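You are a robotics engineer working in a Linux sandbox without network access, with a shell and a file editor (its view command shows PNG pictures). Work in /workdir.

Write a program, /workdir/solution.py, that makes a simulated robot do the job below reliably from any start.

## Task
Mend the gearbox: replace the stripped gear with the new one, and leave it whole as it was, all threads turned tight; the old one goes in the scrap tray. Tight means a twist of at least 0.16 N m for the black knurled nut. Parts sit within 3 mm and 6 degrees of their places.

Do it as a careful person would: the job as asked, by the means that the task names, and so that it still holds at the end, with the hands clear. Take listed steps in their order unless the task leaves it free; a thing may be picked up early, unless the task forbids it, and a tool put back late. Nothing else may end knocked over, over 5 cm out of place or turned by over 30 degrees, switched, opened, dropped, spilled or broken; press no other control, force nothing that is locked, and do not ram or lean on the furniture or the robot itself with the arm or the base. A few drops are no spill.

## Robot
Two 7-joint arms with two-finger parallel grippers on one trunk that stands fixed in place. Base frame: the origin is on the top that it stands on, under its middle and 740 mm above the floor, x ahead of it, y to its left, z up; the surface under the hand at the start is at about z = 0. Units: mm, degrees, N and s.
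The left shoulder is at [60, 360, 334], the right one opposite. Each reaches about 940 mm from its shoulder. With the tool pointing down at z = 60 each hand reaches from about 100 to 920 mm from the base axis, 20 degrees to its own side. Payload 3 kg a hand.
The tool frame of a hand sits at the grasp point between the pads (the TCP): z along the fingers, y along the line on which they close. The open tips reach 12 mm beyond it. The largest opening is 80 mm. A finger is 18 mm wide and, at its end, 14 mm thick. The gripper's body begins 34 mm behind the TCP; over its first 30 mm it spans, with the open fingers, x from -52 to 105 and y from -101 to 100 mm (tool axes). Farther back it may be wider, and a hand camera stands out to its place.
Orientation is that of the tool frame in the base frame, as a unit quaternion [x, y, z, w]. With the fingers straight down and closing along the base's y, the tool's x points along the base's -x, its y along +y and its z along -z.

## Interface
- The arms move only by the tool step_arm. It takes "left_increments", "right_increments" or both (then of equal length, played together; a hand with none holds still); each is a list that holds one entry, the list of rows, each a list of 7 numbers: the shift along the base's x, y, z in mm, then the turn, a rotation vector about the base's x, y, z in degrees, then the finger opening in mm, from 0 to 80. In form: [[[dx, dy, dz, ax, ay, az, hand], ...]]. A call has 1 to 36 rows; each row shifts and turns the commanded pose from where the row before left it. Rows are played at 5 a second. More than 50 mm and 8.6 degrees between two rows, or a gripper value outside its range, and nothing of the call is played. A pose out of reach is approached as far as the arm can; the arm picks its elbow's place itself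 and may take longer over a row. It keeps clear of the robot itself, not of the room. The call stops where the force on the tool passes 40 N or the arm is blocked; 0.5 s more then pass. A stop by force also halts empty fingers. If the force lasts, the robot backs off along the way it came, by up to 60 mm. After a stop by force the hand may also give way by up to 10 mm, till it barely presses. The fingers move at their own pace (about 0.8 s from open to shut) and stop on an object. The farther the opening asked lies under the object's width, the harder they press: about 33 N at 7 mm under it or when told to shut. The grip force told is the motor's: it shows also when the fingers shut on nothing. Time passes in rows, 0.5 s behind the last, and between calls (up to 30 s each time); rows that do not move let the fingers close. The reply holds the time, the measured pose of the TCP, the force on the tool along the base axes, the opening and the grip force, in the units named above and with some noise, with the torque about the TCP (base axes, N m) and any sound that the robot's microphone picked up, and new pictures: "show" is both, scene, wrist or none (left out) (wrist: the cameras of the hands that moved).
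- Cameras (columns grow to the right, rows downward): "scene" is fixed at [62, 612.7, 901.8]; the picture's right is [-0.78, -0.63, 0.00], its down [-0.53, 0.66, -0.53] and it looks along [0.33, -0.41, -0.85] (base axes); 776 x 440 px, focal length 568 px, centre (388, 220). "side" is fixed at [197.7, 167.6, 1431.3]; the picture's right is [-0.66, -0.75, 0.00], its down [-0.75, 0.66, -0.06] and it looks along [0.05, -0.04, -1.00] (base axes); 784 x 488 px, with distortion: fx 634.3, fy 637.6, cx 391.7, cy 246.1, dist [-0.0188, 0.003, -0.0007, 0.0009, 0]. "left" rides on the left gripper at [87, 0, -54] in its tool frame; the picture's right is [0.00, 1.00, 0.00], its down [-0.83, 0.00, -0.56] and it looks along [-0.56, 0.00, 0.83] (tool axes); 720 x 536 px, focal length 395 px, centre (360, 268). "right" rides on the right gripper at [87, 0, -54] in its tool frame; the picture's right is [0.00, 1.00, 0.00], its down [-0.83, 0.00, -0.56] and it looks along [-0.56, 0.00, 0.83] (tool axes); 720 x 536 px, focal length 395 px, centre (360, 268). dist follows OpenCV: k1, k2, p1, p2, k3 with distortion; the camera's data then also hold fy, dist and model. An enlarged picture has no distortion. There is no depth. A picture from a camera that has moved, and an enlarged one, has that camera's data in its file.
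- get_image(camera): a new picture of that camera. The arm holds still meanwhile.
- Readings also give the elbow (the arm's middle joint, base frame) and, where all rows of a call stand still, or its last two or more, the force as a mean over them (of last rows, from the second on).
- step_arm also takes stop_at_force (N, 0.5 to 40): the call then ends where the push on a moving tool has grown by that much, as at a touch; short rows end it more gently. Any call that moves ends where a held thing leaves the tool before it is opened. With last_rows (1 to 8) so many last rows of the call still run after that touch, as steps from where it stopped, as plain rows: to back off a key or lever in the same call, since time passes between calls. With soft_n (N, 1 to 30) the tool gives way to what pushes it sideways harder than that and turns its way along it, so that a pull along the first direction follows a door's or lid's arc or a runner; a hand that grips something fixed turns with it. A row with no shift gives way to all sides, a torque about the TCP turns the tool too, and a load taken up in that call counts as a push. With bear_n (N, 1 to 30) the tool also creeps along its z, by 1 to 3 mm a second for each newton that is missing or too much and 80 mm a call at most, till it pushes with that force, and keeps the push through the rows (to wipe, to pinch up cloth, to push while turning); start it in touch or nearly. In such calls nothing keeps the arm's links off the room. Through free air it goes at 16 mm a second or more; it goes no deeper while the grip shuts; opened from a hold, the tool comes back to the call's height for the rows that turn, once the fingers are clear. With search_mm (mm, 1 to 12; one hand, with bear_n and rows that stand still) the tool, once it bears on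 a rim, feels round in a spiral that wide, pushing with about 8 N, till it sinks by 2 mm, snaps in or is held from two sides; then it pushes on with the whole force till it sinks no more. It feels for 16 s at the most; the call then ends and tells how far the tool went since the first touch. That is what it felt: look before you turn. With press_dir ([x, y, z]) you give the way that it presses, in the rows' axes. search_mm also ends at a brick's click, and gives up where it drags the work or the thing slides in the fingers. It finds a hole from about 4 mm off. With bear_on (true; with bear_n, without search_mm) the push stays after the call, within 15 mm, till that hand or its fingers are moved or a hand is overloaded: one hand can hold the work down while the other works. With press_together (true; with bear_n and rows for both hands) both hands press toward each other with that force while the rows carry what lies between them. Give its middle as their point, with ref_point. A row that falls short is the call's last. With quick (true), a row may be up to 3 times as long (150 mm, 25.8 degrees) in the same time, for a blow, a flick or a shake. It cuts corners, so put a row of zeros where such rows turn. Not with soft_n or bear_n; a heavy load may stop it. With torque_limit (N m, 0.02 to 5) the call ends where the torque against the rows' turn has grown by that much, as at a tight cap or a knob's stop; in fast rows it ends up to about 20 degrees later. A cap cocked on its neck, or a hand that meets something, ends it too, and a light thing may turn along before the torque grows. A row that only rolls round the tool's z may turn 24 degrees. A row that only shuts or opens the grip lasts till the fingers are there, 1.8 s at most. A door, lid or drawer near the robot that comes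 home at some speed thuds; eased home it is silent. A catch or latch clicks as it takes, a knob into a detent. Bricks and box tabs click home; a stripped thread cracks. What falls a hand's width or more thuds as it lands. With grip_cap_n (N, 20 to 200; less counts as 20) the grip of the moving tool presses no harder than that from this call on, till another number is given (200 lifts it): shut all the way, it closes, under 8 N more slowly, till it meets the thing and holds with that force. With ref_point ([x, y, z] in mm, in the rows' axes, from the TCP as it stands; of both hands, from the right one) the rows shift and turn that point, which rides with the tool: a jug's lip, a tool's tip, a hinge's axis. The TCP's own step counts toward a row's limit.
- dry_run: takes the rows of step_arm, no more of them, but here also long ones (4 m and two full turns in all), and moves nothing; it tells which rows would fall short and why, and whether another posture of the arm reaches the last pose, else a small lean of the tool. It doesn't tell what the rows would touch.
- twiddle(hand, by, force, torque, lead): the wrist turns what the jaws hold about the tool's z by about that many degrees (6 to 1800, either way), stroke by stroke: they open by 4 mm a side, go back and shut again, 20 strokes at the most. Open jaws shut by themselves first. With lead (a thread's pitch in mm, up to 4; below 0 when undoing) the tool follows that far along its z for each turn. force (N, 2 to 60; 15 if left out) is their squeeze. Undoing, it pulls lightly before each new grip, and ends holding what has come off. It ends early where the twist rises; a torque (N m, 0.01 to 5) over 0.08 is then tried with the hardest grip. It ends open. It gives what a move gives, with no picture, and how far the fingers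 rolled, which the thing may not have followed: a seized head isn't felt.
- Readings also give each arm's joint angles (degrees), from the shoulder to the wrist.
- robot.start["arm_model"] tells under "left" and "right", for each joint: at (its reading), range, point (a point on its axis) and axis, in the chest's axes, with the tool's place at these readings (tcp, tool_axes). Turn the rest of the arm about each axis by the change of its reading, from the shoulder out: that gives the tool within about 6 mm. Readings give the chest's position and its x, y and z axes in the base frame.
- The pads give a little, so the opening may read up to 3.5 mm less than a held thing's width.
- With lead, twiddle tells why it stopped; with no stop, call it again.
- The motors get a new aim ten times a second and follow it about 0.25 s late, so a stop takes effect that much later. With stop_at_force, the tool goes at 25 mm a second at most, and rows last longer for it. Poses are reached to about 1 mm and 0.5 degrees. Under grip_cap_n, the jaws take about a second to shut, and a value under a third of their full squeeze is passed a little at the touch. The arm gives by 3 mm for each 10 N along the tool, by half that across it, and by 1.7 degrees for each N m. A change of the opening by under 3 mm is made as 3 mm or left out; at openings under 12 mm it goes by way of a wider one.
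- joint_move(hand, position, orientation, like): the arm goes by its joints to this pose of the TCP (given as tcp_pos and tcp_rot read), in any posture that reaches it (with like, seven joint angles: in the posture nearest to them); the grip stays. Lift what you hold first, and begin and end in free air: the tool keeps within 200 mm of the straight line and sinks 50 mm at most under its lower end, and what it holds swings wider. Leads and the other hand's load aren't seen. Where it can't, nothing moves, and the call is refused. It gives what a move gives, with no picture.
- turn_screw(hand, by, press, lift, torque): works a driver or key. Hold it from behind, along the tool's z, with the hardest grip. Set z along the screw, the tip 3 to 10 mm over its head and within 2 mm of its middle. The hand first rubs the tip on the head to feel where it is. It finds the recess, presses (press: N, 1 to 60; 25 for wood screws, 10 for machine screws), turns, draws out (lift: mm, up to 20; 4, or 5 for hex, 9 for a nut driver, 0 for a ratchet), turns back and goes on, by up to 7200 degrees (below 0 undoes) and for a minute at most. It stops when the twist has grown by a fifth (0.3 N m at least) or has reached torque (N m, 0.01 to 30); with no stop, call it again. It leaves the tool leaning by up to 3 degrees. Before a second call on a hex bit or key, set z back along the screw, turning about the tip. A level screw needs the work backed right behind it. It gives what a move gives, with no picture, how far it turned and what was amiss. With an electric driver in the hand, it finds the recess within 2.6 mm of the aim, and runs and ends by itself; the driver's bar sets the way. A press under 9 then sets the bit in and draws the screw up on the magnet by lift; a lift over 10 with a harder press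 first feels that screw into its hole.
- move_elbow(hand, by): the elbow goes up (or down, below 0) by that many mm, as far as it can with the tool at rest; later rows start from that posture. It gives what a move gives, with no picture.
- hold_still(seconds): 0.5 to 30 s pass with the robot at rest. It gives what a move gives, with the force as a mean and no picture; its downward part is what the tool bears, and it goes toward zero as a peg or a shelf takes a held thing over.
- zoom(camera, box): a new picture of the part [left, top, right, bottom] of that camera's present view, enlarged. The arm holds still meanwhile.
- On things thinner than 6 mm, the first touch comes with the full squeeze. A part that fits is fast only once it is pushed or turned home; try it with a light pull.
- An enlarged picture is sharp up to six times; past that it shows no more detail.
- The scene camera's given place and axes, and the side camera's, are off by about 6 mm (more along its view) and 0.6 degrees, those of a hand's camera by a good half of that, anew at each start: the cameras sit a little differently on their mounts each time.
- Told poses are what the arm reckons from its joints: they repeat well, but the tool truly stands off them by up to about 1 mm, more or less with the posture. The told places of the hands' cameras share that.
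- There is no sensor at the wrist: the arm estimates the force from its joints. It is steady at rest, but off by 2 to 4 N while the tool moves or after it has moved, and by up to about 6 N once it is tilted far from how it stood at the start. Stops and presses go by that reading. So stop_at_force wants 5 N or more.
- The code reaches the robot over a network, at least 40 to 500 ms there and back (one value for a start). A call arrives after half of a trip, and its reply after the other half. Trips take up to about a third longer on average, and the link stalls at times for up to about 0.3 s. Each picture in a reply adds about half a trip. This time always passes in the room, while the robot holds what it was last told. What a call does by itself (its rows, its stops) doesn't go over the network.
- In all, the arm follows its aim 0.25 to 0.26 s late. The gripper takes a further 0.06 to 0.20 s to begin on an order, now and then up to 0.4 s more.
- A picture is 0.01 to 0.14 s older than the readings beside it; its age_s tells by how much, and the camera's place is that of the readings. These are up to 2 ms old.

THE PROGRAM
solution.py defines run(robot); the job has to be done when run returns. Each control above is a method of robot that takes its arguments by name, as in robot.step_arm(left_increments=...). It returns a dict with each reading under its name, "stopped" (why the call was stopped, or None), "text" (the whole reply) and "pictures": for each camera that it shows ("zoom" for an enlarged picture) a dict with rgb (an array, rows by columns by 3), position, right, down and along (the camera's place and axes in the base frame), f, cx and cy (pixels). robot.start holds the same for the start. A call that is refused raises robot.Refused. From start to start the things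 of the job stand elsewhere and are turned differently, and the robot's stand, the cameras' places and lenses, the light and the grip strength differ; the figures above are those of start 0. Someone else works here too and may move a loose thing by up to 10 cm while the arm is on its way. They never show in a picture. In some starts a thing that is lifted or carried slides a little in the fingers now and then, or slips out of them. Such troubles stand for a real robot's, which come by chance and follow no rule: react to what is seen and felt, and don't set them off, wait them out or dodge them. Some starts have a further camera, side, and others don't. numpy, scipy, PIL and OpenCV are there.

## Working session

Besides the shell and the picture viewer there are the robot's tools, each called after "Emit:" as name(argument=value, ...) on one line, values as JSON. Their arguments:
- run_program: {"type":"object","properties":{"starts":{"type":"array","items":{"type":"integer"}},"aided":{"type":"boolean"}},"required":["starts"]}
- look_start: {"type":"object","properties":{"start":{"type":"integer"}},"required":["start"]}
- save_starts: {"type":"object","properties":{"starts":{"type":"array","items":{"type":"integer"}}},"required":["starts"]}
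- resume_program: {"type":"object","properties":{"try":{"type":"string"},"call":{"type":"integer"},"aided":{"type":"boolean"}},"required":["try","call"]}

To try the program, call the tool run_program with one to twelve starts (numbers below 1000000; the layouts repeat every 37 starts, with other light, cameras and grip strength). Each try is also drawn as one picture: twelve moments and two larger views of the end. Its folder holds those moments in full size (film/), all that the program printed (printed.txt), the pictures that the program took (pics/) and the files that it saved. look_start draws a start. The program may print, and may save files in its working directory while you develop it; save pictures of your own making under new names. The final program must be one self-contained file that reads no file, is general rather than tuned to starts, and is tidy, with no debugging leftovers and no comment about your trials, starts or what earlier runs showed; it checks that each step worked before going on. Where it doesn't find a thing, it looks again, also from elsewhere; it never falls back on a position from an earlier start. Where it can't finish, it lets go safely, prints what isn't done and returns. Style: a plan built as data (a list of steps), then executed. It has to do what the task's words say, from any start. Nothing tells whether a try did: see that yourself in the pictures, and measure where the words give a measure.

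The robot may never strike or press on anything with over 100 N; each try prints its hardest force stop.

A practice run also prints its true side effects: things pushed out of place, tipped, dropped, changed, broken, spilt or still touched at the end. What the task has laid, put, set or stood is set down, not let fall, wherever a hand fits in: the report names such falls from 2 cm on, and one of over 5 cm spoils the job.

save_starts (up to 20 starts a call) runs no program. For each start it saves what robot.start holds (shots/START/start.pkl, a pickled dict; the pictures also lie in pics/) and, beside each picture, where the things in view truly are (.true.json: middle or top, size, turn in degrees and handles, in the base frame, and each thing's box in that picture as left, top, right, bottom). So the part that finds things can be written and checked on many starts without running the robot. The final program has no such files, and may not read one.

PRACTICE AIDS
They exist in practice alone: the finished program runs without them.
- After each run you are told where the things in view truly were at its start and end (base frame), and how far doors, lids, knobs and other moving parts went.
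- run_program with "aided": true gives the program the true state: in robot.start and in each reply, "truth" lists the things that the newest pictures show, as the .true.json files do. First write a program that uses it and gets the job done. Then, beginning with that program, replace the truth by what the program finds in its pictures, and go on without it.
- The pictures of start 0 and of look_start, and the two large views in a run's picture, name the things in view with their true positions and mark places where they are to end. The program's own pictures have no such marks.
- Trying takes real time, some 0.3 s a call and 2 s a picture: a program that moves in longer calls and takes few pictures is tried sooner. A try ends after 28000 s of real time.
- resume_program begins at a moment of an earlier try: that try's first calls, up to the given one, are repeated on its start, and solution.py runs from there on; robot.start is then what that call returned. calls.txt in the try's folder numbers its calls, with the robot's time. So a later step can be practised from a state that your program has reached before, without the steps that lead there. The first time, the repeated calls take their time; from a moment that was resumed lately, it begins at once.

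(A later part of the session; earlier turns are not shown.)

```bash
cd /workdir; sed -n 420,917p p2_job.py
```

```text
    def seat_twist(self, part, pose, yaw):
        """How far off its heading the worker will be turned at the gearbox if it takes the part with that yaw."""
        return wrap(yaw - pose[3] - part.shape.hold_phase - self.heading() + self.gearbox[3], part.shape.period)

    def taker(self, part):
        """The arm that brings the part to its place: the worker, unless that has no room at the tray."""
        cramped = part is OLD_GEAR and self.tray_spot(part, self.worker)[0] < 1
        return self.other(self.worker) if cramped else self.worker

    def choose_grasp(self, part, near=None):
        """The best way to take a loose part: upright by its taker if that has room, and much like `near`."""
        pose, shape, taker, best = self.loose[part], part.shape, self.taker(part), (np.inf, None)
        ways = [(pitch, hold, yaw) for pitch, hold in [(0.0, shape.hold), *product(PITCHES, shape.makeshifts)]
                for yaw in pose[3] + shape.hold_phase + np.arange(0, 360, hold.yaw_step)]
        for arm, (pitch, hold, yaw) in product((taker, self.other(taker)), ways):
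            grasp = Grasp(arm, arm.unwrapped(yaw, pose), pitch, hold)
            tcp = grasp.tcp(pose[:3])
            cost = 16 * (arm is not taker or hold is not shape.hold) + 2 * (arm is not taker)
            cost += PITCHES[pitch] + abs(hold.ahead) / 10 + abs(hold.aside) / 2
            cost += abs(self.seat_twist(part, pose, yaw)) / 8
            cost += abs(wrap(yaw - (arm.bearing(pose) if pitch > SLIGHT_PITCH else arm.easiest_yaw(pose)))) / 30
            cost += 10 * sum(map(grasp.resembles, self.failed_grasps)) - 4 * bool(near and grasp.resembles(near))
            if cost < best[0] and arm.reaches(tcp, yaw, pitch):
                room = self.clearance(part, pose[:3], grasp)
                cost += 5 * max(5 - room, 0) + 0.4 * max(15 - room, 0) + arm.stretch(tcp, yaw, pitch) / 12
                if room > -2 and cost < best[0]:
                    best = cost, grasp
        return best[1]

    def find(self, part):
        """Hovers over a loose part and measures it. Returns the grasp that the hand is set for."""
        tried = []
        for _ in range(10):
            grasp, near = self.choose_grasp(part), self.loose[part]
            if grasp is None:
                tried.append(near)
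                self.loose[part] = self.scan(part, tried)
                continue
            arm, hover = self.use(grasp.arm), near[:3] + turned([grasp.pitch - 30, 0, 0], grasp.yaw)
            if part is not COVER or not arm.reaches(hover, grasp.yaw, grasp.pitch):
                hover = grasp.tcp(near[:3])
            arm.opening = WIDEST
            try:
                self.go_over(raised(hover, LOOK_Z), grasp.yaw, grasp.pitch)
            except Trouble:
                self.failed_grasps.append(grasp)
                continue
            pose = self.make_out(part, arm.look(), raised(near, self.ground(near)))
            if pose is None:
                tried.append(near)
                self.failed_grasps.append(grasp)
                self.loose[part] = self.scan(part, tried)
                continue
            self.loose[part] = pose
            final = self.choose_grasp(part, grasp)
            if final and (final.arm, final.pitch) == (arm, grasp.pitch) and apart(pose, near) < 25:
                return final
        raise Trouble(f"the {part.name} isn't where a hand gets at it")

    def make_out(self, part, view, near):
        """The part's pose where it was, else round about, or None."""
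        searches = [(130, self.open_ground(part, view))]
        # The cover's row of holes also fits when shifted, so for it all places are compared at once.
        for span, allowed in searches if part is COVER else [(14, None)] + searches:
            score, pose = sight(view, part, glimpse(view, part, near, span, allowed)[1])
            if score > GOOD_SCORE:
                return pose
        return None

    def scan(self, part, tried):
        """The likeliest place of a lost part, as seen from high above."""
        arm, best = self.use(self.right), []
        for position, yaw in OVERVIEWS:
            arm.swing(position, yaw, 15.0)
            view = arm.look()
            span = BOARD_HALF[1] + 60, BOARD_HALF[0] + 40
            best.append(glimpse(view, part, raised(self.board, BOARD_TOP), span, self.open_ground(part, view, tried)))
            if best[-1][0] > 0.6:
                break
        return max(best, key=lambda result: result[0])[1]

    def close_on(self, part, pose, grasp):
        """Goes down round the part and grips it."""
        arm, hold, goal = grasp.arm, grasp.hold, grasp.tcp(pose[:3])
        above = raised(goal, pose[2] + part.shape.height + FINGER_TIP + 8)
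        arm.opening = hold.span
        arm.move(raised(goal, min(arm.pose[2], TRAVEL_Z)), grasp.yaw)
        if arm.move(above, step=5.0, touch=11.0):
            raise Trouble(f"something is in the way to the {part.name}")
        if arm.move(goal, grasp.yaw, step=2.0, touch=8.0):
            if arm.pose[2] - goal[2] > (4.5 if hold is part.shape.hold else 8.0):
                raise Trouble(f"the fingers didn't get round the {part.name}")
            arm.lift(0.8)
        arm.grip(0)
        self.load, self.held = part, relative(arm.pose, pose) * [1, 0, 1, 1]
        self.grasp = replace(grasp, hold=replace(hold, aside=0.0)) if hold.aside else grasp
        if abs(arm.width - hold.width) > 3:
            raise Trouble(f"the fingers missed the {part.name}")
        if hold is part.shape.hold:
            self.held_seen = self.see_load(arm.look())
            ahead = self.held_seen[0] - self.held[0]
            # A part that is taken off its pin shows how one must look in the fingers to go onto it.
            if part in self.mounted:
                self.seen_ahead_on_pin[arm, part.shape] = ahead
            self.held[0] += np.clip(ahead - self.seen_ahead_on_pin.get((arm, part.shape), ahead), -3, 3)

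    def see_load(self, view):
        return relative(self.arm.pose, sight(view, self.load, compose(self.arm.pose, self.held), True)[1])

    def draw_off(self, part):
        """Lifts the held part off its pin; tells whether it came."""
        arm, start = self.arm, self.arm.pose[:3]
        clear = part.pin_top + 4 - self.held[2]
        if arm.move(raised(start, clear), step=2.5, touch=9.0):
            arm.move(start, step=2.5, touch=12.0)
            return False
        del self.mounted[part]
        return True

    def take(self, part):
        """Ends with the part in a hand and clear of its pin."""
        if self.load is part:
            return
        if part in self.mounted:
            self.look_at_gearbox()
            grasp = Grasp(self.worker, self.heading() + part.shape.hold_phase, 0.0, part.shape.hold)
            self.close_on(part, seat_of(part, self.gearbox, self.mounted[part]), grasp)
            if not self.draw_off(part):
                self.release()
                raise Trouble(f"the {part.name} doesn't come off")
        else:
            grasp = self.find(part)
            self.failed_grasps.append(grasp)
            self.close_on(part, self.loose[part], grasp)
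            self.failed_grasps.clear()
            del self.loose[part]

    def has_slipped(self):
        return self.arm.width < self.grasp.hold.width - 3

    def release(self):
        """Opens the hand a little."""
        arm, part = self.arm, self.load
        if self.has_slipped():
            raise Trouble(f"the {part.name} slipped out")
        self.load = None
        arm.grip(NUT_LOOSE if part.shape is NUT else arm.width + 8)

    def strain(self, part, spots, grasp):
        """How awkward it is to hold the part at these spots: without limit where it can't be done."""
        pose, room = (grasp.tcp(spots), grasp.yaw, grasp.pitch), self.clearance(part, spots, grasp)
        cost = 4 * np.maximum(25 - room, 0) + 8 * np.maximum(14 - room, 0) + grasp.arm.stretch(*pose)
        return np.where(grasp.arm.reaches(*pose) & (room > 6), cost, np.inf)

    def best_spot(self, part, source, giver, twist, taker, kept_free):
        """The cost, place and yaw for leaving a part that sits in the hand of `giver` with that twist."""
        shape, yaws = part.shape, self.board[3] + np.arange(0, 360, 15.0)
        spots = placed(level_grid(BOARD_TOP * UP, (43, 15), 8.0).reshape(-1, 3), self.board)
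        lying = self.footprints() + kept_free
        taking = np.array([self.strain(part, spots, Grasp(taker, yaw, 0.0, shape.hold)) for yaw in yaws])
        best = np.inf, None, None
        for yaw in yaws:
            body = Block(spots, yaw if part is COVER else self.board[3], shape.half)
            gap = np.min([body.gap(block) for block in lying], axis=0)
            corners = turned([[x, y, 0] for x, y in product(*[(-half, half) for half in shape.half])], body.yaw)
            inset = -np.max([self.board_gap(spots + corner) for corner in corners], axis=0)
            proper = np.abs(self.seat_twist(part, np.r_[0, 0, 0, yaw + twist], yaws)) < 20
            cost = self.strain(part, spots, replace(giver, yaw=yaw)) + taking[proper].min(axis=0)
            cost += 4 * np.maximum(35 - gap, 0) + 4 * np.maximum(25 - inset, 0) + 0.15 * apart(spots, self.gearbox)
            cost += 0.2 * np.abs(giver.arm.unwrapped(yaw, spots) - giver.yaw) + 0.2 * apart(spots, source)
            cost[(gap < 15) | (inset < 3)] = np.inf
            if cost.min() < best[0]:
                best = cost.min(), spots[np.argmin(cost)], yaw
        return best

    def free_spot(self, taker):
        """Where and with which yaw the hand can leave its load for `taker`, sparing the room that the cover needs."""
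        arm, part, spared = self.arm, self.load, []
        if COVER in self.mounted:
            _, foot, yaw = self.best_spot(COVER, self.gearbox, Grasp(self.worker, self.heading(), 0.0, LID.hold),
                                          self.gearbox[3] - self.heading(), self.worker, self.failed_spots)
            spared = [] if foot is None else [Block(foot, yaw, COVER_HALF)]
        giver = replace(self.grasp, yaw=arm.pose[3])
        for kept_free in self.failed_spots + spared, self.failed_spots, []:
            _, foot, yaw = self.best_spot(part, arm.pose, giver, self.held[3], taker, kept_free)
            if foot is not None:
                return foot, yaw
        raise Trouble(f"there is no room for the {part.name}")

    def set_down(self, foot, yaw):
        """Lowers the load till it stands there, lets go and draws back."""
        arm, part = self.arm, self.load
        goal = foot - turned(self.held[:3], yaw)
        self.failed_spots.append(Block(foot, yaw, part.shape.half))
        self.carry(goal, yaw)
        if not arm.move(goal + 9 * UP, step=5.0, touch=11.0):
            arm.move(goal - 9 * UP, step=1.0, touch=7.0)
        if not -7.0 < arm.pose[2] - goal[2] < LONGEST_SLIDE:
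            raise Trouble(f"the {part.name} found no firm stand")
        self.failed_spots.clear()
        arm.lift(1.2)
        pose = compose(arm.pose, self.held)
        self.loose[part] = np.r_[raised(pose, foot[2]), pose[3]]
        self.release()
        arm.rise(TRAVEL_Z)

    def take_upright(self, part):
        """Ends with the part upright in its taker's hand, if need be by way of a free spot on the board."""
        for _ in range(3):
            self.take(part)
            taker, proper = self.taker(part), abs(self.seat_twist(part, self.held, 0.0)) < 20
            if self.arm is taker and self.grasp.hold is part.shape.hold and proper:
                return
            self.set_down(*self.free_spot(taker))
        raise Trouble(f"the {part.name} can't be taken upright")

    # -- the steps

    def bring_within_reach(self, part):
        """Moves a part that the worker can't take upright where it lies."""
        grasp = self.choose_grasp(part) if self.load is None else None
        if grasp is None or grasp.arm is not self.worker or grasp.hold is not part.shape.hold:
            self.take(part)
            self.set_down(*self.free_spot(self.worker))

    def put_aside(self, part):
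        if part not in self.loose:
            self.take(part)
            self.set_down(*self.free_spot(self.worker))

    def tray_spot(self, part, arm):
        """The best room, place and yaw with which that arm can set the part into the tray."""
        options = [(-np.inf, None, None)]
        for yaw in self.tray[3] + np.arange(0, 360, 7.5):
            spots = placed(level_grid(TRAY_FLOOR * UP, (5, 5), 4.0).reshape(-1, 3), self.tray)
            room = np.minimum(self.clearance(part, spots, Grasp(arm, yaw, 0.0, part.shape.hold)), 9.0)
            room = np.where(arm.reaches(spots, yaw), room - apart(spots, self.tray) / 10, -np.inf)
            room -= abs(arm.unwrapped(yaw, self.tray) - arm.easiest_yaw(self.tray)) / 100
            options.append((room.max(), spots[np.argmax(room)], yaw))
        return max(options, key=lambda option: option[0])

    def discard(self, part):
        """Sets the part down in the tray."""
        self.take_upright(part)
        arm = self.arm
        for _ in range(4):
            room, foot, yaw = self.tray_spot(part, arm)
            if room < -3:
                raise Trouble("the hand has no room at the tray")
            self.carry(foot, yaw)
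            pose = self.sight_tray(arm.look(), self.tray, 130)
            if pose is None:
                arm.lift(130)
                pose = self.sight_tray(arm.look(), self.tray, 200)
            if pose is None:
                break
            moved, self.tray = apart(pose, self.tray), pose
            if moved < 20:
                self.set_down(*self.tray_spot(part, arm)[1:])
                return
        raise Trouble("the tray isn't in sight")

    def seating(self, part, rise):
        """The worker's place and yaw at which its load sits on its pin."""
        seat, heading = seat_of(part, self.gearbox, rise), self.heading()
        yaw = heading + wrap(seat[3] - self.held[3] - heading, part.shape.period)
        return seat[:3] - turned(self.held[:3], yaw), yaw

    def bring_over_pin(self, part):
        """Fetches the part and checks on arrival that neither it nor the gearbox has shifted."""
        if self.load is None:
            self.look_at_gearbox()
        self.take_upright(part)
        position, yaw = self.seating(part, 0.0)
        if part is COVER:
            self.go_over(raised(position, SWING_Z), yaw)
        else:
            self.carry(position, yaw)
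        view = self.worker.look()
        pose = confirm_gearbox(view, self.gearbox)
        if pose is None:
            view = self.look_at_gearbox()
        else:
            self.gearbox = pose
        if apart(self.see_load(view), self.held_seen) > SLIDE:
            self.set_down(*self.free_spot(self.worker))
            raise Trouble(f"the {part.name} slid in the fingers")

    def fit(self, part):
        """Lowers the part over its pin till it sits, feeling for the pin and for the gaps between the teeth."""
        rise = THREAD_LENGTH if part.shape is NUT else 0.0
        if self.mounted.get(part, np.inf) <= rise:
            return
        self.bring_over_pin(part)
        arm, (goal, yaw), depth = self.worker, self.seating(part, rise), part.pin_top - part.seat_z - rise
        above = goal + (depth + 2.5) * UP
        shifts = [turned([radius, 0, 0], yaw + angle) for radius, angles in FEELING for angle in angles]
        twists = [0.0, 4.0, -4.0, 8.0, 2.0, -2.0]
        arm.move(raised(goal, arm.pose[2]), yaw)
        if arm.move(above + 6 * UP, step=5.0, touch=11.0):
            raise Trouble(f"something is in the way of the {part.name}")
        arm.move(above + 3 * UP, yaw)
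        while True:
            arm.lift(goal[2] - 4 - arm.pose[2], step=1.5, touch=9.0)
            short = arm.pose[2] - goal[2]
            if short < part.shape.play:
                break
            on_teeth = part.shape in GEARS and short < (ON_TEETH + depth) / 2
            (twists if on_teeth else shifts).pop(0)
            if not (shifts and twists):
                self.set_down(*self.free_spot(arm))
                raise Trouble(f"the {part.name} doesn't go on")
            if on_teeth:
                arm.lift(2.5)
                arm.move(arm.pose[:3], yaw + twists[0])
            else:
                arm.lift(4.5, step=3.0)
                arm.move(raised(goal + shifts[0], arm.pose[2]), yaw + twists[0])
        arm.lift(0.6)
        self.mounted[part] = rise
        self.release()
        arm.rise(TRAVEL_Z)
        if part is COVER:
            self.check_height(part)

    def grip_nut(self, nut, way):
        """Grips a nut on its stud for a half turn that way, the fingers clear of the hub at both ends."""
        self.look_at_gearbox()
        pose = seat_of(nut, self.gearbox, np.clip(self.mounted[nut], 0, THREAD_LENGTH))
        yaws = pose[3] + NUT.hold_phase + np.arange(-720, 720, NUT.period)
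        yaw = min(yaws[np.abs(wrap(yaws - pose[3], 180)) < 46],
                  key=lambda start: abs(start + 90 * way - self.worker.easiest_yaw(pose)))
        self.close_on(nut, pose, Grasp(self.worker, yaw, 0.0, NUT.hold))
        return yaw

    def turn_nut(self, nut, by):
        """Turns the held nut, following its thread."""
        self.arm.play(self.arm.rows(by / 360 * THREAD_PITCH * UP, by, turn_step=22.5))
        self.mounted[nut] += by / 360 * THREAD_PITCH

    def regrip_nut(self, nut, start):
        """After a half turn from `start`: lets go, swings the fingers back above the hub and grips again."""
        arm = self.arm
        z = nut.seat_z + np.clip(self.mounted[nut], 0, THREAD_LENGTH) + NUT.hold.height
        axis = raised((start + arm.pose) / 2, z)
        arm.opening = NUT_LOOSE
        rows = arm.rows() + arm.rows((HUB_TOP + FINGER_TIP + 3 - arm.pose[2]) * UP)
        arm.opening = NUT.hold.opening - 2
        arm.play(rows + arm.rows() + arm.rows(turn=start[3] - arm.pose[3], turn_step=23.0))
        arm.move(axis, start[3], step=5.0)
        arm.grip(0, NUT_SQUEEZE)
        if abs(arm.width - NUT.hold.width) > 3:
            raise Trouble(f"the fingers missed the {nut.name}")

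    def unscrew(self, nut):
        """Turns the nut till it is free and lifts it off."""
        if nut not in self.mounted:
            return
        yaw = self.grip_nut(nut, 1)
        while self.mounted[nut] < 2 * THREAD_LENGTH:
            start = np.r_[self.arm.pose[:3], yaw]
            self.turn_nut(nut, 180.0)
            if self.mounted[nut] > THREAD_LENGTH + 0.6 and self.draw_off(nut):
                return
            self.regrip_nut(nut, start)
        raise Trouble(f"the {nut.name} doesn't come off")

    def twist_till_slipping(self, nut):
        """Up to half a turn by half lobes. Tells whether the nut stood still three times while the fingers went on."""
        phases = [self.see_load(self.arm.look())[3]]
        for _ in range(12):
            self.turn_nut(nut, -NUT.period / 2)
            phases.append(self.see_load(self.arm.look())[3])
            if len(phases) > 3 and np.all(np.abs(wrap(np.diff(phases[-4:]), NUT.period)) > NUT.period / 4):
                return True
        return False

    def tighten(self, nut):
        """Runs the nut down and twists it on till the fingers slip round it."""
        self.fit(nut)
        yaw = self.grip_nut(nut, -1)
        for _ in range(int(2 * THREAD_LENGTH / THREAD_PITCH) + 8):
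            start = np.r_[self.arm.pose[:3], yaw]
            if self.mounted[nut] > THREAD_PITCH / 2:
                self.turn_nut(nut, -180.0)
            elif self.twist_till_slipping(nut):
                self.release()
                self.check_height(nut)
                return
            self.regrip_nut(nut, start)
        raise Trouble(f"the {nut.name} doesn't get tight")

    def check_height(self, part):
        """Feels with shut fingers whether the part's top is as low as it should be."""
        arm = self.arm
        top = seat_of(part, self.gearbox)[:3] + (part.shape.height + FINGER_TIP) * UP
        arm.rise(top[2] + 16)
        arm.move(top + 16 * UP)
        arm.grip(0)
        if not arm.move(top + 7 * UP, step=1.5, touch=8.0):
            arm.move(top - 6 * UP, step=0.7, touch=8.0)
        high = arm.pose[2] - top[2]
        arm.rise(TRAVEL_Z)
        if not -3.0 < high < 2.0:
            self.mounted[part] = max(high, 0.1) if part is COVER else 0.0
            raise Trouble(f"the {part.name} doesn't sit right")

    def inspect(self):
        """Checks from above that the gearbox stands there and that the stripped gear lies in the tray."""
        self.look_at_gearbox()
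        arm = self.use(self.right)
        for position, yaw in OVERVIEWS:
            arm.swing(position, yaw, 15.0)
            view = arm.look()
            tray = self.sight_tray(view, self.tray, 130)
            if tray is not None and glimpse(view, OLD_GEAR, raised(tray, TRAY_FLOOR), 34)[0] > 0.5:
                return
        raise Trouble("the stripped gear doesn't show in the tray")

    # -- when a step fails

    def locate(self, part):
        """Looks for a part that the hand has lost: on its pin if the hand was there, else all over the board."""
        at_pin = apart(self.arm.pose, seat_of(part, self.gearbox)) < 12
        rise = self.mounted.pop(part, THREAD_LENGTH if part.shape is NUT else 0.0)
        self.loose[part] = np.r_[raised(self.arm.pose, BOARD_TOP), 0.0]
        if at_pin:
            view, seat = self.look_at_gearbox(), seat_of(part, self.gearbox, rise)
            score, pose = sight(view, part, seat, True)
            if score > GOOD_SCORE:
                del self.loose[part]
                self.mounted[part] = ON_TEETH if part.shape in GEARS and apart(pose, seat) > 4 else rise
                return
        self.loose[part] = self.scan(part, [])

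    def recover(self):
        """Lets go of what isn't carried, brings the hand clear and looks for what it has lost."""
        arm, part = self.arm, self.load
        lost = part and self.has_slipped()
        if lost or part in self.mounted or part in self.loose:
            self.load = None
        if self.load is None and arm.opening < arm.width - 1:
            arm.grip(arm.width + 4)
        arm.rise(TRAVEL_Z)
        if lost:
            self.locate(part)

    def attempt(self, action, *parts):
        for left in reversed(range(TRIES)):
            try:
                return getattr(self, action)(*parts)
            except Trouble:
                if not left:
                    raise
                with suppress(Trouble):
                    self.recover()

    def withdraw(self):
        """Sets down what is still held and takes both hands away."""
        self.recover()
        if self.load:
            self.set_down(*self.free_spot(self.arm))
        self.arm.rest()


PLAN = [
    ("survey",),
    ("bring_within_reach", NEW_GEAR),
    ("unscrew", OUTPUT_NUT), ("put_aside", OUTPUT_NUT),
    ("unscrew", MOTOR_NUT), ("put_aside", MOTOR_NUT),
    ("put_aside", COVER), ("put_aside", YELLOW_GEAR), ("put_aside", GREEN_GEAR),
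    ("discard", OLD_GEAR),
    ("fit", NEW_GEAR), ("fit", GREEN_GEAR), ("fit", YELLOW_GEAR), ("fit", COVER),
    ("fit", MOTOR_NUT), ("tighten", MOTOR_NUT),
    ("fit", OUTPUT_NUT), ("tighten", OUTPUT_NUT),
    ("inspect",),
]


def describe(step):
    return " ".join([step[0].replace("_", " ")] + [f"the {part.name}" for part in step[1:]])


def run(robot):
    job = Job(robot)
    for number, step in enumerate(PLAN):
        try:
            job.attempt(*step)
        except Exception as trouble:
            print(f"Stopped: {trouble}. Not done: {'; '.join(map(describe, PLAN[number:]))}.")
            break
    else:
        print("The gearbox is mended and the stripped gear is in the tray.")
    try:
        job.withdraw()
    except Exception as trouble:
        print(f"The hands aren't clear: {trouble}.")
```

```bash
cd /workdir; cat p1_vision.py
```

```text
"""Mends the gearbox: takes it apart, swaps the stripped gear for the new one and puts it together again.

Lengths are in mm and angles in degrees. A pose is x, y, z, yaw in the base frame.
"""
from contextlib import suppress
from dataclasses import dataclass, replace
from functools import lru_cache
from itertools import product

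import cv2
import numpy as np
from scipy.optimize import least_squares
from scipy.sparse.csgraph import dijkstra
from scipy.spatial.transform import Rotation

UP = np.array([0.0, 0.0, 1.0])


# ---------------------------------------------------------------- geometry

def wrap(angle, period=360.0):
    return (angle + period / 2) % period - period / 2


def turned(points, yaw):
    c, s = np.cos(np.radians(yaw)), np.sin(np.radians(yaw))
    return np.asarray(points, float) @ np.array([[c, s, 0], [-s, c, 0], [0, 0, 1]])


def placed(points, pose):
    return turned(points, pose[3]) + pose[:3]


def compose(frame, pose):
    return np.r_[placed(pose[:3], frame), frame[3] + pose[3]]


def relative(frame, pose):
    return np.r_[turned(pose[:3] - frame[:3], -frame[3]), pose[3] - frame[3]]


def apart(a, b):
    return np.linalg.norm(np.asarray(a)[..., :2] - np.asarray(b)[..., :2], axis=-1)


def raised(point, z):
    return np.array([point[0], point[1], z], float)


@dataclass
class Block:
    """An upright box; `middle` may hold many places at once."""
    middle: np.ndarray
    yaw: float
    half: tuple
    top: float = 0.0

    def gap(self, other):
        """The level distance between two blocks, below 0 where they overlap."""
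        c, s = np.abs(turned([1, 0, 0], other.yaw - self.yaw)[:2])
        gaps = []
        for a, b in (self, other), (other, self):
            offset = np.abs(turned(b.middle - a.middle, -a.yaw))
            gaps.append(offset[..., 0] - a.half[0] - c * b.half[0] - s * b.half[1])
            gaps.append(offset[..., 1] - a.half[1] - s * b.half[0] - c * b.half[1])
        return np.max(gaps, axis=0)


@dataclass
class Outline:
    """Points on a thing's level edges, with the way in which its tone falls off there.

    Where an edge faces the camera, the one that shows lies `drop` lower.
    """
    points: np.ndarray
    normals: np.ndarray
    drop: np.ndarray

    def __add__(self, other):
        return Outline(*(np.concatenate(pair) for pair in zip(vars(self).values(), vars(other).values())))

    def only(self, keep):
        return Outline(self.points[keep], self.normals[keep], self.drop[keep])

    def seen(self, eye, pose):
        points, normals = placed(self.points, pose), turned(self.normals, pose[3])
        facing = np.sum((eye - points) * normals, axis=1) > 0
        return points - np.outer(facing * self.drop, UP), normals


def loop(corners, z, spacing, drop=0.0, hole=False):
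    corners = np.vstack([corners, corners[:1]])
    length = np.r_[0, np.cumsum(np.linalg.norm(np.diff(corners, axis=0), axis=1))]
    count = int(round(length[-1] / spacing))
    at = (np.arange(count) + 0.5) * length[-1] / count

    def walk(way):
        return np.stack([np.interp(way % length[-1], length, corners[:, k]) for k in (0, 1)], -1)

    ahead = walk(at + 0.1) - walk(at - 0.1)
    ahead /= np.linalg.norm(ahead, axis=1, keepdims=True) * (-1 if hole else 1)
    return Outline(np.c_[walk(at), np.full(count, float(z))], np.c_[ahead[:, 1], -ahead[:, 0], np.zeros(count)],
                   np.full(count, float(drop)))


def on_circle(angles, radius):
    return np.c_[radius * np.cos(np.radians(angles)), radius * np.sin(np.radians(angles))]


def ring(radius, z, spacing=0.7, x=0.0, **options):
    return loop(on_circle(np.arange(0, 360, 3), radius) + [x, 0], z, spacing, **options)


def rectangle(half, z, spacing, rounding=0.1, **options):
    signs = [(1, 1), (-1, 1), (-1, -1), (1, -1)]
    arcs = [on_circle(90 * k + np.arange(0, 91, 10), rounding) + (np.array(half) - rounding) * sign
            for k, sign in enumerate(signs)]
    return loop(np.vstack(arcs), z, spacing, **options)


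def toothed(count, flank, z, phase=0.0, **options):
    """`flank` lists one side of a tooth from tip to root as (share of the pitch, radius)."""
    tooth = [(-share, radius) for share, radius in flank[::-1]] + list(flank)
    angles, radii = np.array([((k + share) * 360 / count, r) for k in range(count) for share, r in tooth]).T
    return loop(on_circle(angles + phase, radii), z, 0.7, **options)


# ---------------------------------------------------------------- the kit

BOARD_HALF, BOARD_TOP, MAT_MARGIN = (370.0, 140.0), 12.0, 11.0
PLATE_HALF, PLATE_TOP = (100.0, 55.0), 73.0
TRAY_HALF, TRAY_FLOOR, TRAY_TOP = (55.0, 55.0), 16.0, 37.0
COVER_HALF, WORKS_HALF = (97.0, 23.0), (90.0, 24.0)
SHAFT_TOP, STUD_TOP, HUB_TOP, GEARBOX_TOP = 120.3, 133.0, 134.0, 140.0
THREAD_PITCH, THREAD_LENGTH = 1.0, 6.3
ON_TEETH, WIDEST = 8.5, 80.0
MAST = Block(np.zeros(3), 0.0, (65, 65), GEARBOX_TOP)
# What may stand round the board, as gap and top: a leaflet that leans behind it, cloths and walls beside it.
BEHIND_BOARD = [(20.0, 50.0), (45.0, 80.0), (60.0, 115.0), (77.0, 180.0)]
BESIDE_BOARD = [(15.0, 50.0), (110.0, 250.0)]

RED, REDDISH, NOT_BLUE = (1.0, 0.0, 0.0), (1.0, -1.0, 0.0), (0.7, 0.0, -1.0)
GREENISH, YELLOWISH, TAN = (-0.3, 1.3, -1.0), (0.7, 0.5, -1.0), (0.5, 1.0, -0.5)

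PLATE = rectangle(PLATE_HALF, PLATE_TOP, 2.0, drop=1.5)
TRAY = rectangle(TRAY_HALF, TRAY_TOP, 2.0, rounding=8.0)
WHEEL = toothed(30, [(0.12, 24.0), (0.25, 22.5), (0.36, 20.6)], 8, phase=6.0)
PINION = toothed(10, [(0.10, 9.0), (0.22, 7.5), (0.30, 5.6)], 18) + ring(2.7, 18, hole=True)
HUB = ring(8.0, 30) + ring(2.7, 30, hole=True)
KNURL = toothed(12, [(0.08, 13.5), (0.3, 12.75), (0.49, 12.5)], 16, phase=4.0, drop=12.0)
COVER_HOLES = [(-83.0, 3.5), (-45.0, 3.1), (-15.0, 3.1), (15.0, 3.1), (45.0, 8.6), (83.0, 3.5)]
COVER_FACE = sum((ring(radius, 8, x=x, hole=True) for x, radius in COVER_HOLES), rectangle(COVER_HALF, 8, 2.0, 8.0))


@dataclass(frozen=True)
class Hold:
    """How the fingers take a thing: the TCP's height over its foot, its width there, their opening before,
    the step between their yaws, and how far its middle lies ahead of them, or aside till they draw it in."""
    height: float
    width: float
    opening: float
    yaw_step: float = 8.0
    ahead: float = 0.0
    aside: float = 0.0

    @property
    def span(self):
        return self.opening + 2 * abs(self.aside)

    def and_aside(self):
        return [replace(self, aside=side * (WIDEST - 4 - self.opening) / 2) for side in (0, -1, 1)]


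@dataclass(frozen=True, eq=False)
class Shape:
    """`tiers` lists half sizes and tops from the foot up. `hold` is the one to fit a part with;
    the makeshifts serve to fetch it from an awkward place."""
    outline: Outline
    rough: Outline
    tiers: list
    period: float
    hold: Hold
    makeshifts: list
    hold_phase: float = 0.0
    play: float = 4.8

    @property
    def half(self):
        return self.tiers[0][0]

    @property
    def height(self):
        return self.tiers[-1][1]


STEP_GEAR = Shape(WHEEL + PINION, ring(22.5, 8, 2.0), [((24.0, 24.0), 8.0), ((9.0, 9.0), 18.0)], 36.0,
                  Hold(13.0, 47.0, 62.0, 12.0), [Hold(21.5, 17.0, 28.0), *Hold(23.5, 17.0, 28.0).and_aside()])
OUTPUT_GEAR = Shape(WHEEL + HUB, ring(22.5, 8, 2.0), [((24.0, 24.0), 8.0), ((8.0, 8.0), 30.0)], 12.0,
                    Hold(27.0, 15.5, 34.0, 12.0), [Hold(24.0, 15.5, 28.0), *Hold(31.0, 15.5, 28.0).and_aside()])
GEARS = STEP_GEAR, OUTPUT_GEAR
LID = Shape(COVER_FACE, COVER_FACE, [(COVER_HALF, 8.0)], 360.0, Hold(12.8, 45.5, 62.0, 180.0),
            [Hold(12.8, 45.5, 56.0, 180.0, ahead) for ahead in (0, 30, -30, 55, -55, 80, -80)])
NUT = Shape(KNURL + ring(3.3, 16), ring(13.0, 16, 2.0, drop=12.0), [((13.5, 13.5), 16.0)], 30.0,
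            Hold(16.0, 26.0, 40.0, 30.0), [Hold(19.5, 26.0, 36.0), *Hold(14.5, 26.0, 36.0).and_aside()],
            hold_phase=19.0, play=1.3)


@dataclass(frozen=True, eq=False)
class Part:
    """A part, its foot's place along and up the gearbox, and the top of the pin that it goes on."""
    name: str
    shape: Shape
    mix: tuple
    seat_x: float
    seat_z: float
    pin_top: float


OLD_GEAR = Part("stripped gear", STEP_GEAR, TAN, -15.0, 85.0, SHAFT_TOP)
NEW_GEAR = Part("new gear", STEP_GEAR, RED, -15.0, 85.0, SHAFT_TOP)
GREEN_GEAR = Part("green gear", STEP_GEAR, GREENISH, 15.0, 94.0, SHAFT_TOP)
YELLOW_GEAR = Part("yellow gear", OUTPUT_GEAR, YELLOWISH, 45.0, 104.0, SHAFT_TOP)
COVER = Part("cover", LID, RED, 0.0, 116.0, HUB_TOP)
MOTOR_NUT = Part("nut at the motor's end", NUT, NOT_BLUE, -83.0, 124.0, STUD_TOP)
OUTPUT_NUT = Part("nut at the output end", NUT, NOT_BLUE, 83.0, 124.0, STUD_TOP)


# ---------------------------------------------------------------- seeing

class View:
    """A picture and its camera, whose told place is corrected by `mount` (a shift and a turn)."""

    def __init__(self, picture, mount):
        self.rgb = np.asarray(picture["rgb"], np.float32)
        self.focal = float(picture["f"])
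        self.middle = np.array([picture["cx"], picture["cy"]], float) - 0.5
        axes = np.array([picture["right"], picture["down"], picture["along"]], float)
        self.told = np.array(picture["position"], float), Rotation.from_matrix(axes).as_matrix()
        self.remount(mount)

    def remount(self, mount):
        eye, axes = self.told
        self.eye = eye + mount[:3] @ axes
        self.axes = Rotation.from_rotvec(mount[3:], degrees=True).as_matrix().T @ axes

    def project(self, points):
        q = (points - self.eye) @ self.axes.T
        return self.focal * q[..., :2] / np.maximum(q[..., 2:], 1.0) + self.middle

    def shows(self, pixels, margin=2):
        height, width = self.rgb.shape[:2]
        return np.all((pixels >= margin) & (pixels <= [width - 1 - margin, height - 1 - margin]), axis=-1)

    def tone(self, mix=None):
        """Red, green and blue, or one mix of them, on a scale that shade changes little."""
        soft = cv2.GaussianBlur(self.rgb, (0, 0), 0.7)
        return np.arcsinh((soft if mix is None else soft @ np.float32(mix)) / 40.0)

    @staticmethod
    def sample(image, pixels):
        pixels = np.float32(pixels)
        return cv2.remap(image, pixels[..., 0], pixels[..., 1], cv2.INTER_LINEAR, borderMode=cv2.BORDER_REPLICATE)


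def level_grid(centre, cells, step):
    xs, ys = (np.arange(-n, n + 1) * step for n in cells)
    return np.stack([*np.meshgrid(xs, ys), np.zeros((len(ys), len(xs)))], -1) + centre


def doubled(vectors):
    """Directions at twice their angle, so that opposite ones agree."""
    x, y = vectors[..., 0], vectors[..., 1]
    return np.stack([x * x - y * y, 2 * x * y], -1)


def edge_field(view, image, grid):
    """The edges that the picture shows on a level plane; those of a colour picture have no sign."""
    pixels = view.project(grid)
    flat = cv2.GaussianBlur(view.sample(image, pixels), (0, 0), 0.8)
    fall, soft = -np.stack(np.gradient(flat, axis=(1, 0)), -1), 0.05
    if image.ndim == 3:
        fall, soft = doubled(fall).sum(axis=2), 0.001
    return np.float32(fall * view.shows(pixels)[..., None] / (np.linalg.norm(fall, axis=-1, keepdims=True) + soft))


def search(view, image, outline, centre, span, yaws, step, allowed=None):
    """The score and pose at which the outline lies best on the picture's edges, within `span` of `centre`."""
    half = int(np.ceil(np.hypot(*outline.points[:, :2].T).max() / step)) + 1
    cells = np.ceil(np.broadcast_to(span, 2) / step).astype(int)
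    places = level_grid(centre[:3], cells, step)
    barred = 0.0 if allowed is None else 2.0 * ~allowed(places)
    fields, best = {}, (-np.inf, None)
    for yaw in yaws:
        points, normals = outline.seen(view.eye, np.r_[centre[:3], yaw])
        spots = np.rint((points - centre[:3])[:, :2] / step).astype(int) + half
        marks = (doubled(normals) if image.ndim == 3 else normals[:, :2]) / len(points)
        score = -barred
        for z in np.unique(points[:, 2]):
            if z not in fields:
                fields[z] = edge_field(view, image, level_grid(raised(centre, z), cells + half, step))
            on = points[:, 2] == z
            stamp = np.zeros((2 * half + 1, 2 * half + 1, 2), np.float32)
            np.add.at(stamp, (spots[on, 1], spots[on, 0]), marks[on])
            score = score + cv2.matchTemplate(fields[z], stamp, cv2.TM_CCORR)
        peak = np.unravel_index(np.argmax(score), score.shape)
        if score[peak] > best[0]:
            best = float(score[peak]), np.r_[places[peak], yaw]
    return best


def match_edges(view, image, points, normals, reach):
    """For each point the steepest fall of the tone within `reach` pixels across its edge."""
    pixels = view.project(points)
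    tangent = view.project(points + 0.1 * np.cross(UP, normals)) - pixels
    across = tangent[:, ::-1] * [1, -1] / (np.linalg.norm(tangent, axis=1, keepdims=True) + 1e-9)
    across *= np.sign(np.sum(across * (view.project(points + 0.1 * normals) - pixels), axis=1))[:, None]
    offsets = np.arange(-reach - 1, reach + 1.01, 0.5)
    profile = view.sample(image, pixels[:, None] + offsets[None, :, None] * across[:, None])
    fall, offsets = profile[:, :-2] - profile[:, 2:], offsets[1:-1]
    if image.ndim == 3:
        fall = np.linalg.norm(fall, axis=2)
    peak = np.argmax(fall, axis=1)
    inner = np.clip(peak, 1, len(offsets) - 2)
    a, b, c = (fall[np.arange(len(peak)), inner + k] for k in (-1, 0, 1))
    shift = offsets[inner] + 0.25 * np.clip((c - a) / np.maximum(2 * b - a - c, 1e-6), -1, 1)
    return pixels + shift[:, None] * across, across, (peak == inner) & (b > 0.03) & view.shows(pixels, reach + 1)


def fit_edges(edges_at, start, doubt, reaches):
    """Refines `start` till edges_at(values), a list of (view, image, points, normals), suits the pictures.

    `doubt` tells how far each value may be off. Returns the values and which points lie on an edge.
    """
    start, doubt = np.array(start, float), np.array(doubt, float)
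    change = np.zeros(len(start))
    for reach in reaches:
        found = [match_edges(*edges, reach) for edges in edges_at(start + change * doubt)]
        good = np.concatenate([matched for _, _, matched in found])

        def misses(trial):
            pairs = zip(edges_at(start + trial * doubt), found)
            return np.concatenate([np.sum((view.project(points) - pixels) * across, axis=1)
                                   for (view, _, points, _), (pixels, across, _) in pairs])

        def cost(trial):
            miss = misses(trial)[good] / (0.25 * reach)
            return np.r_[0.25 * reach * np.sign(miss) * np.sqrt(np.log1p(miss ** 2)), trial]

        change = least_squares(cost, change, max_nfev=15).x
    return start + change * doubt, good & (np.abs(misses(change)) < 1.0)


def refine(view, image, outline, pose, doubt, reaches):
    return fit_edges(lambda trial: [(view, image, *outline.seen(view.eye, trial))], pose, doubt, reaches)


def sight_board(view, near):
    """The pose of the board-sized rectangle round the largest blue patch, which the gearbox may cut in two, or None."""
    places = level_grid(raised(near, BOARD_TOP), (100, 200), 3.0)
    pixels = view.project(places)
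    soft = np.log(view.sample(cv2.GaussianBlur(view.rgb, (0, 0), 1.5), pixels) + 10.0)
    blueness, shown = soft[..., 2] - soft[..., 0], view.shows(pixels)
    blue = shown & (blueness > np.percentile(blueness[shown], [40, 88]).mean())
    _, labels, stats, _ = cv2.connectedComponentsWithStats(cv2.erode(np.uint8(blue), np.ones((3, 3))))
    patches = 1 + np.argsort(-stats[1:, cv2.CC_STAT_AREA])[:3]
    for patch in patches:
        middle, size, yaw = cv2.minAreaRect(np.float32(places[np.isin(labels, [patches[0], patch])][:, :2]))
        if np.abs(np.sort(size)[::-1] / 2 + MAT_MARGIN - BOARD_HALF).max() < 20:
            return np.r_[middle, 0.0, wrap(yaw + 90 * (size[0] > size[1]), 180.0) - 90]
    return None


def open_rim(view, gearbox):
    """The part of the plate's rim that the cover and the gears can't hide."""
    points = placed(PLATE.points, gearbox)
    crossing = points + (view.eye - points) * (SHAFT_TOP - PLATE_TOP) / (view.eye[2] - PLATE_TOP)
    offset = np.abs(turned(crossing - gearbox[:3], -gearbox[3]))
    return PLATE.only((offset[:, 0] > COVER_HALF[0] + 7) | (offset[:, 1] > COVER_HALF[1] + 8))


def sight_gearbox(view, near, span, swing, heights=(0.0,)):
    """The gearbox's pose within `span` and `swing` of `near`, or None. With several heights it is a rough one."""
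    image = view.tone(RED)
    yaws = near[3] + np.arange(-swing, swing + 0.1, 1.0)
    _, pose = max((search(view, image, PLATE, raised(near, z), span, yaws, 1.5) for z in heights),
                  key=lambda result: result[0])
    rim = open_rim(view, pose)
    if not len(rim.points):
        return None
    rough, ends = len(heights) > 1, np.abs(rim.normals[:, 0]) > 0.5
    pose, matched = refine(view, image, rim, pose, [3, 3, 3 * rough, 2], [5, 3, 2])
    least_on_ends, least_on_sides = (10, 45) if rough else (20, 50)
    return pose if np.sum(matched & ends) >= least_on_ends and np.sum(matched & ~ends) >= least_on_sides else None


def confirm_gearbox(view, pose):
    """The gearbox's pose, trued by its long sides in a view from close above, or None if it isn't there any more."""
    sides = PLATE.only(np.abs(PLATE.normals[:, 1]) > 0.5)
    pose, matched = refine(view, view.tone(RED), sides, pose, [1, 1, 0, 1], [4, 3, 2])
    return pose if np.sum(matched) >= 60 else None


def fit_mount(views, poses, with_hub):
    """The camera's mount and the gearbox's pose that explain several views of it."""
    corners = PLATE.points[::20]
    pixels = [view.project(placed(corners, pose)) for view, pose in zip(views, poses)]
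    doubt = np.array([6, 6, 9, 1, 1, 1, 20, 20, 0, 5.0])
    start = np.r_[np.zeros(6), poses[0][:2], 0.0, poses[0][3]]

    def corner_misses(trial):
        values = start + trial * doubt
        for view in views:
            view.remount(values[:6])
        misses = [view.project(placed(corners, values[6:])) - at for view, at in zip(views, pixels)]
        return np.r_[np.ravel(misses), trial]

    start = start + least_squares(corner_misses, np.zeros(10), loss="soft_l1").x * doubt
    rims = [open_rim(view, start[6:]) for view in views]
    images = [(view.tone(RED), view.tone(YELLOWISH)) for view in views]

    def edges_at(values):
        edges = []
        for view, rim, (red, yellow) in zip(views, rims, images):
            view.remount(values[:6])
            edges.append((view, red, *rim.seen(view.eye, values[6:])))
            if with_hub:
                edges.append((view, yellow, *HUB.seen(view.eye, seat_of(YELLOW_GEAR, values[6:]))))
        return edges

    values, matched = fit_edges(edges_at, start, doubt, [5, 3, 2, 2])
    return values[:6], values[6:], np.mean(matched)


def seat_of(part, gearbox, rise=0.0):
    return compose(gearbox, np.array([part.seat_x, 0.0, part.seat_z + rise, 0.0]))


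def glimpse(view, part, centre, span, allowed=None):
    """The score and pose of what looks most like the part, by its rough outline."""
    yaws = np.arange(0, 360, 2.0) if part is COVER else [0.0]
    return search(view, view.tone(part.mix), part.shape.rough, centre, span, yaws, 2.0, allowed)


def sight(view, part, near, any_ground=False):
    """The score and exact pose of a part close to `near`: on the blue board, or against any ground."""
    shape, image = part.shape, view.tone(None if any_ground else part.mix)
    turns = np.add.outer([0, 180], np.arange(-2, 2.1, 0.5)) if part is COVER else np.arange(0, shape.period, 1.5)
    score, pose = search(view, image, shape.outline, near, 10.0 if any_ground else 5.0, near[3] + turns.ravel(), 0.7)
    return score, refine(view, image, shape.outline, pose, [1, 1, 0, 2], [2, 1.5])[0]
```

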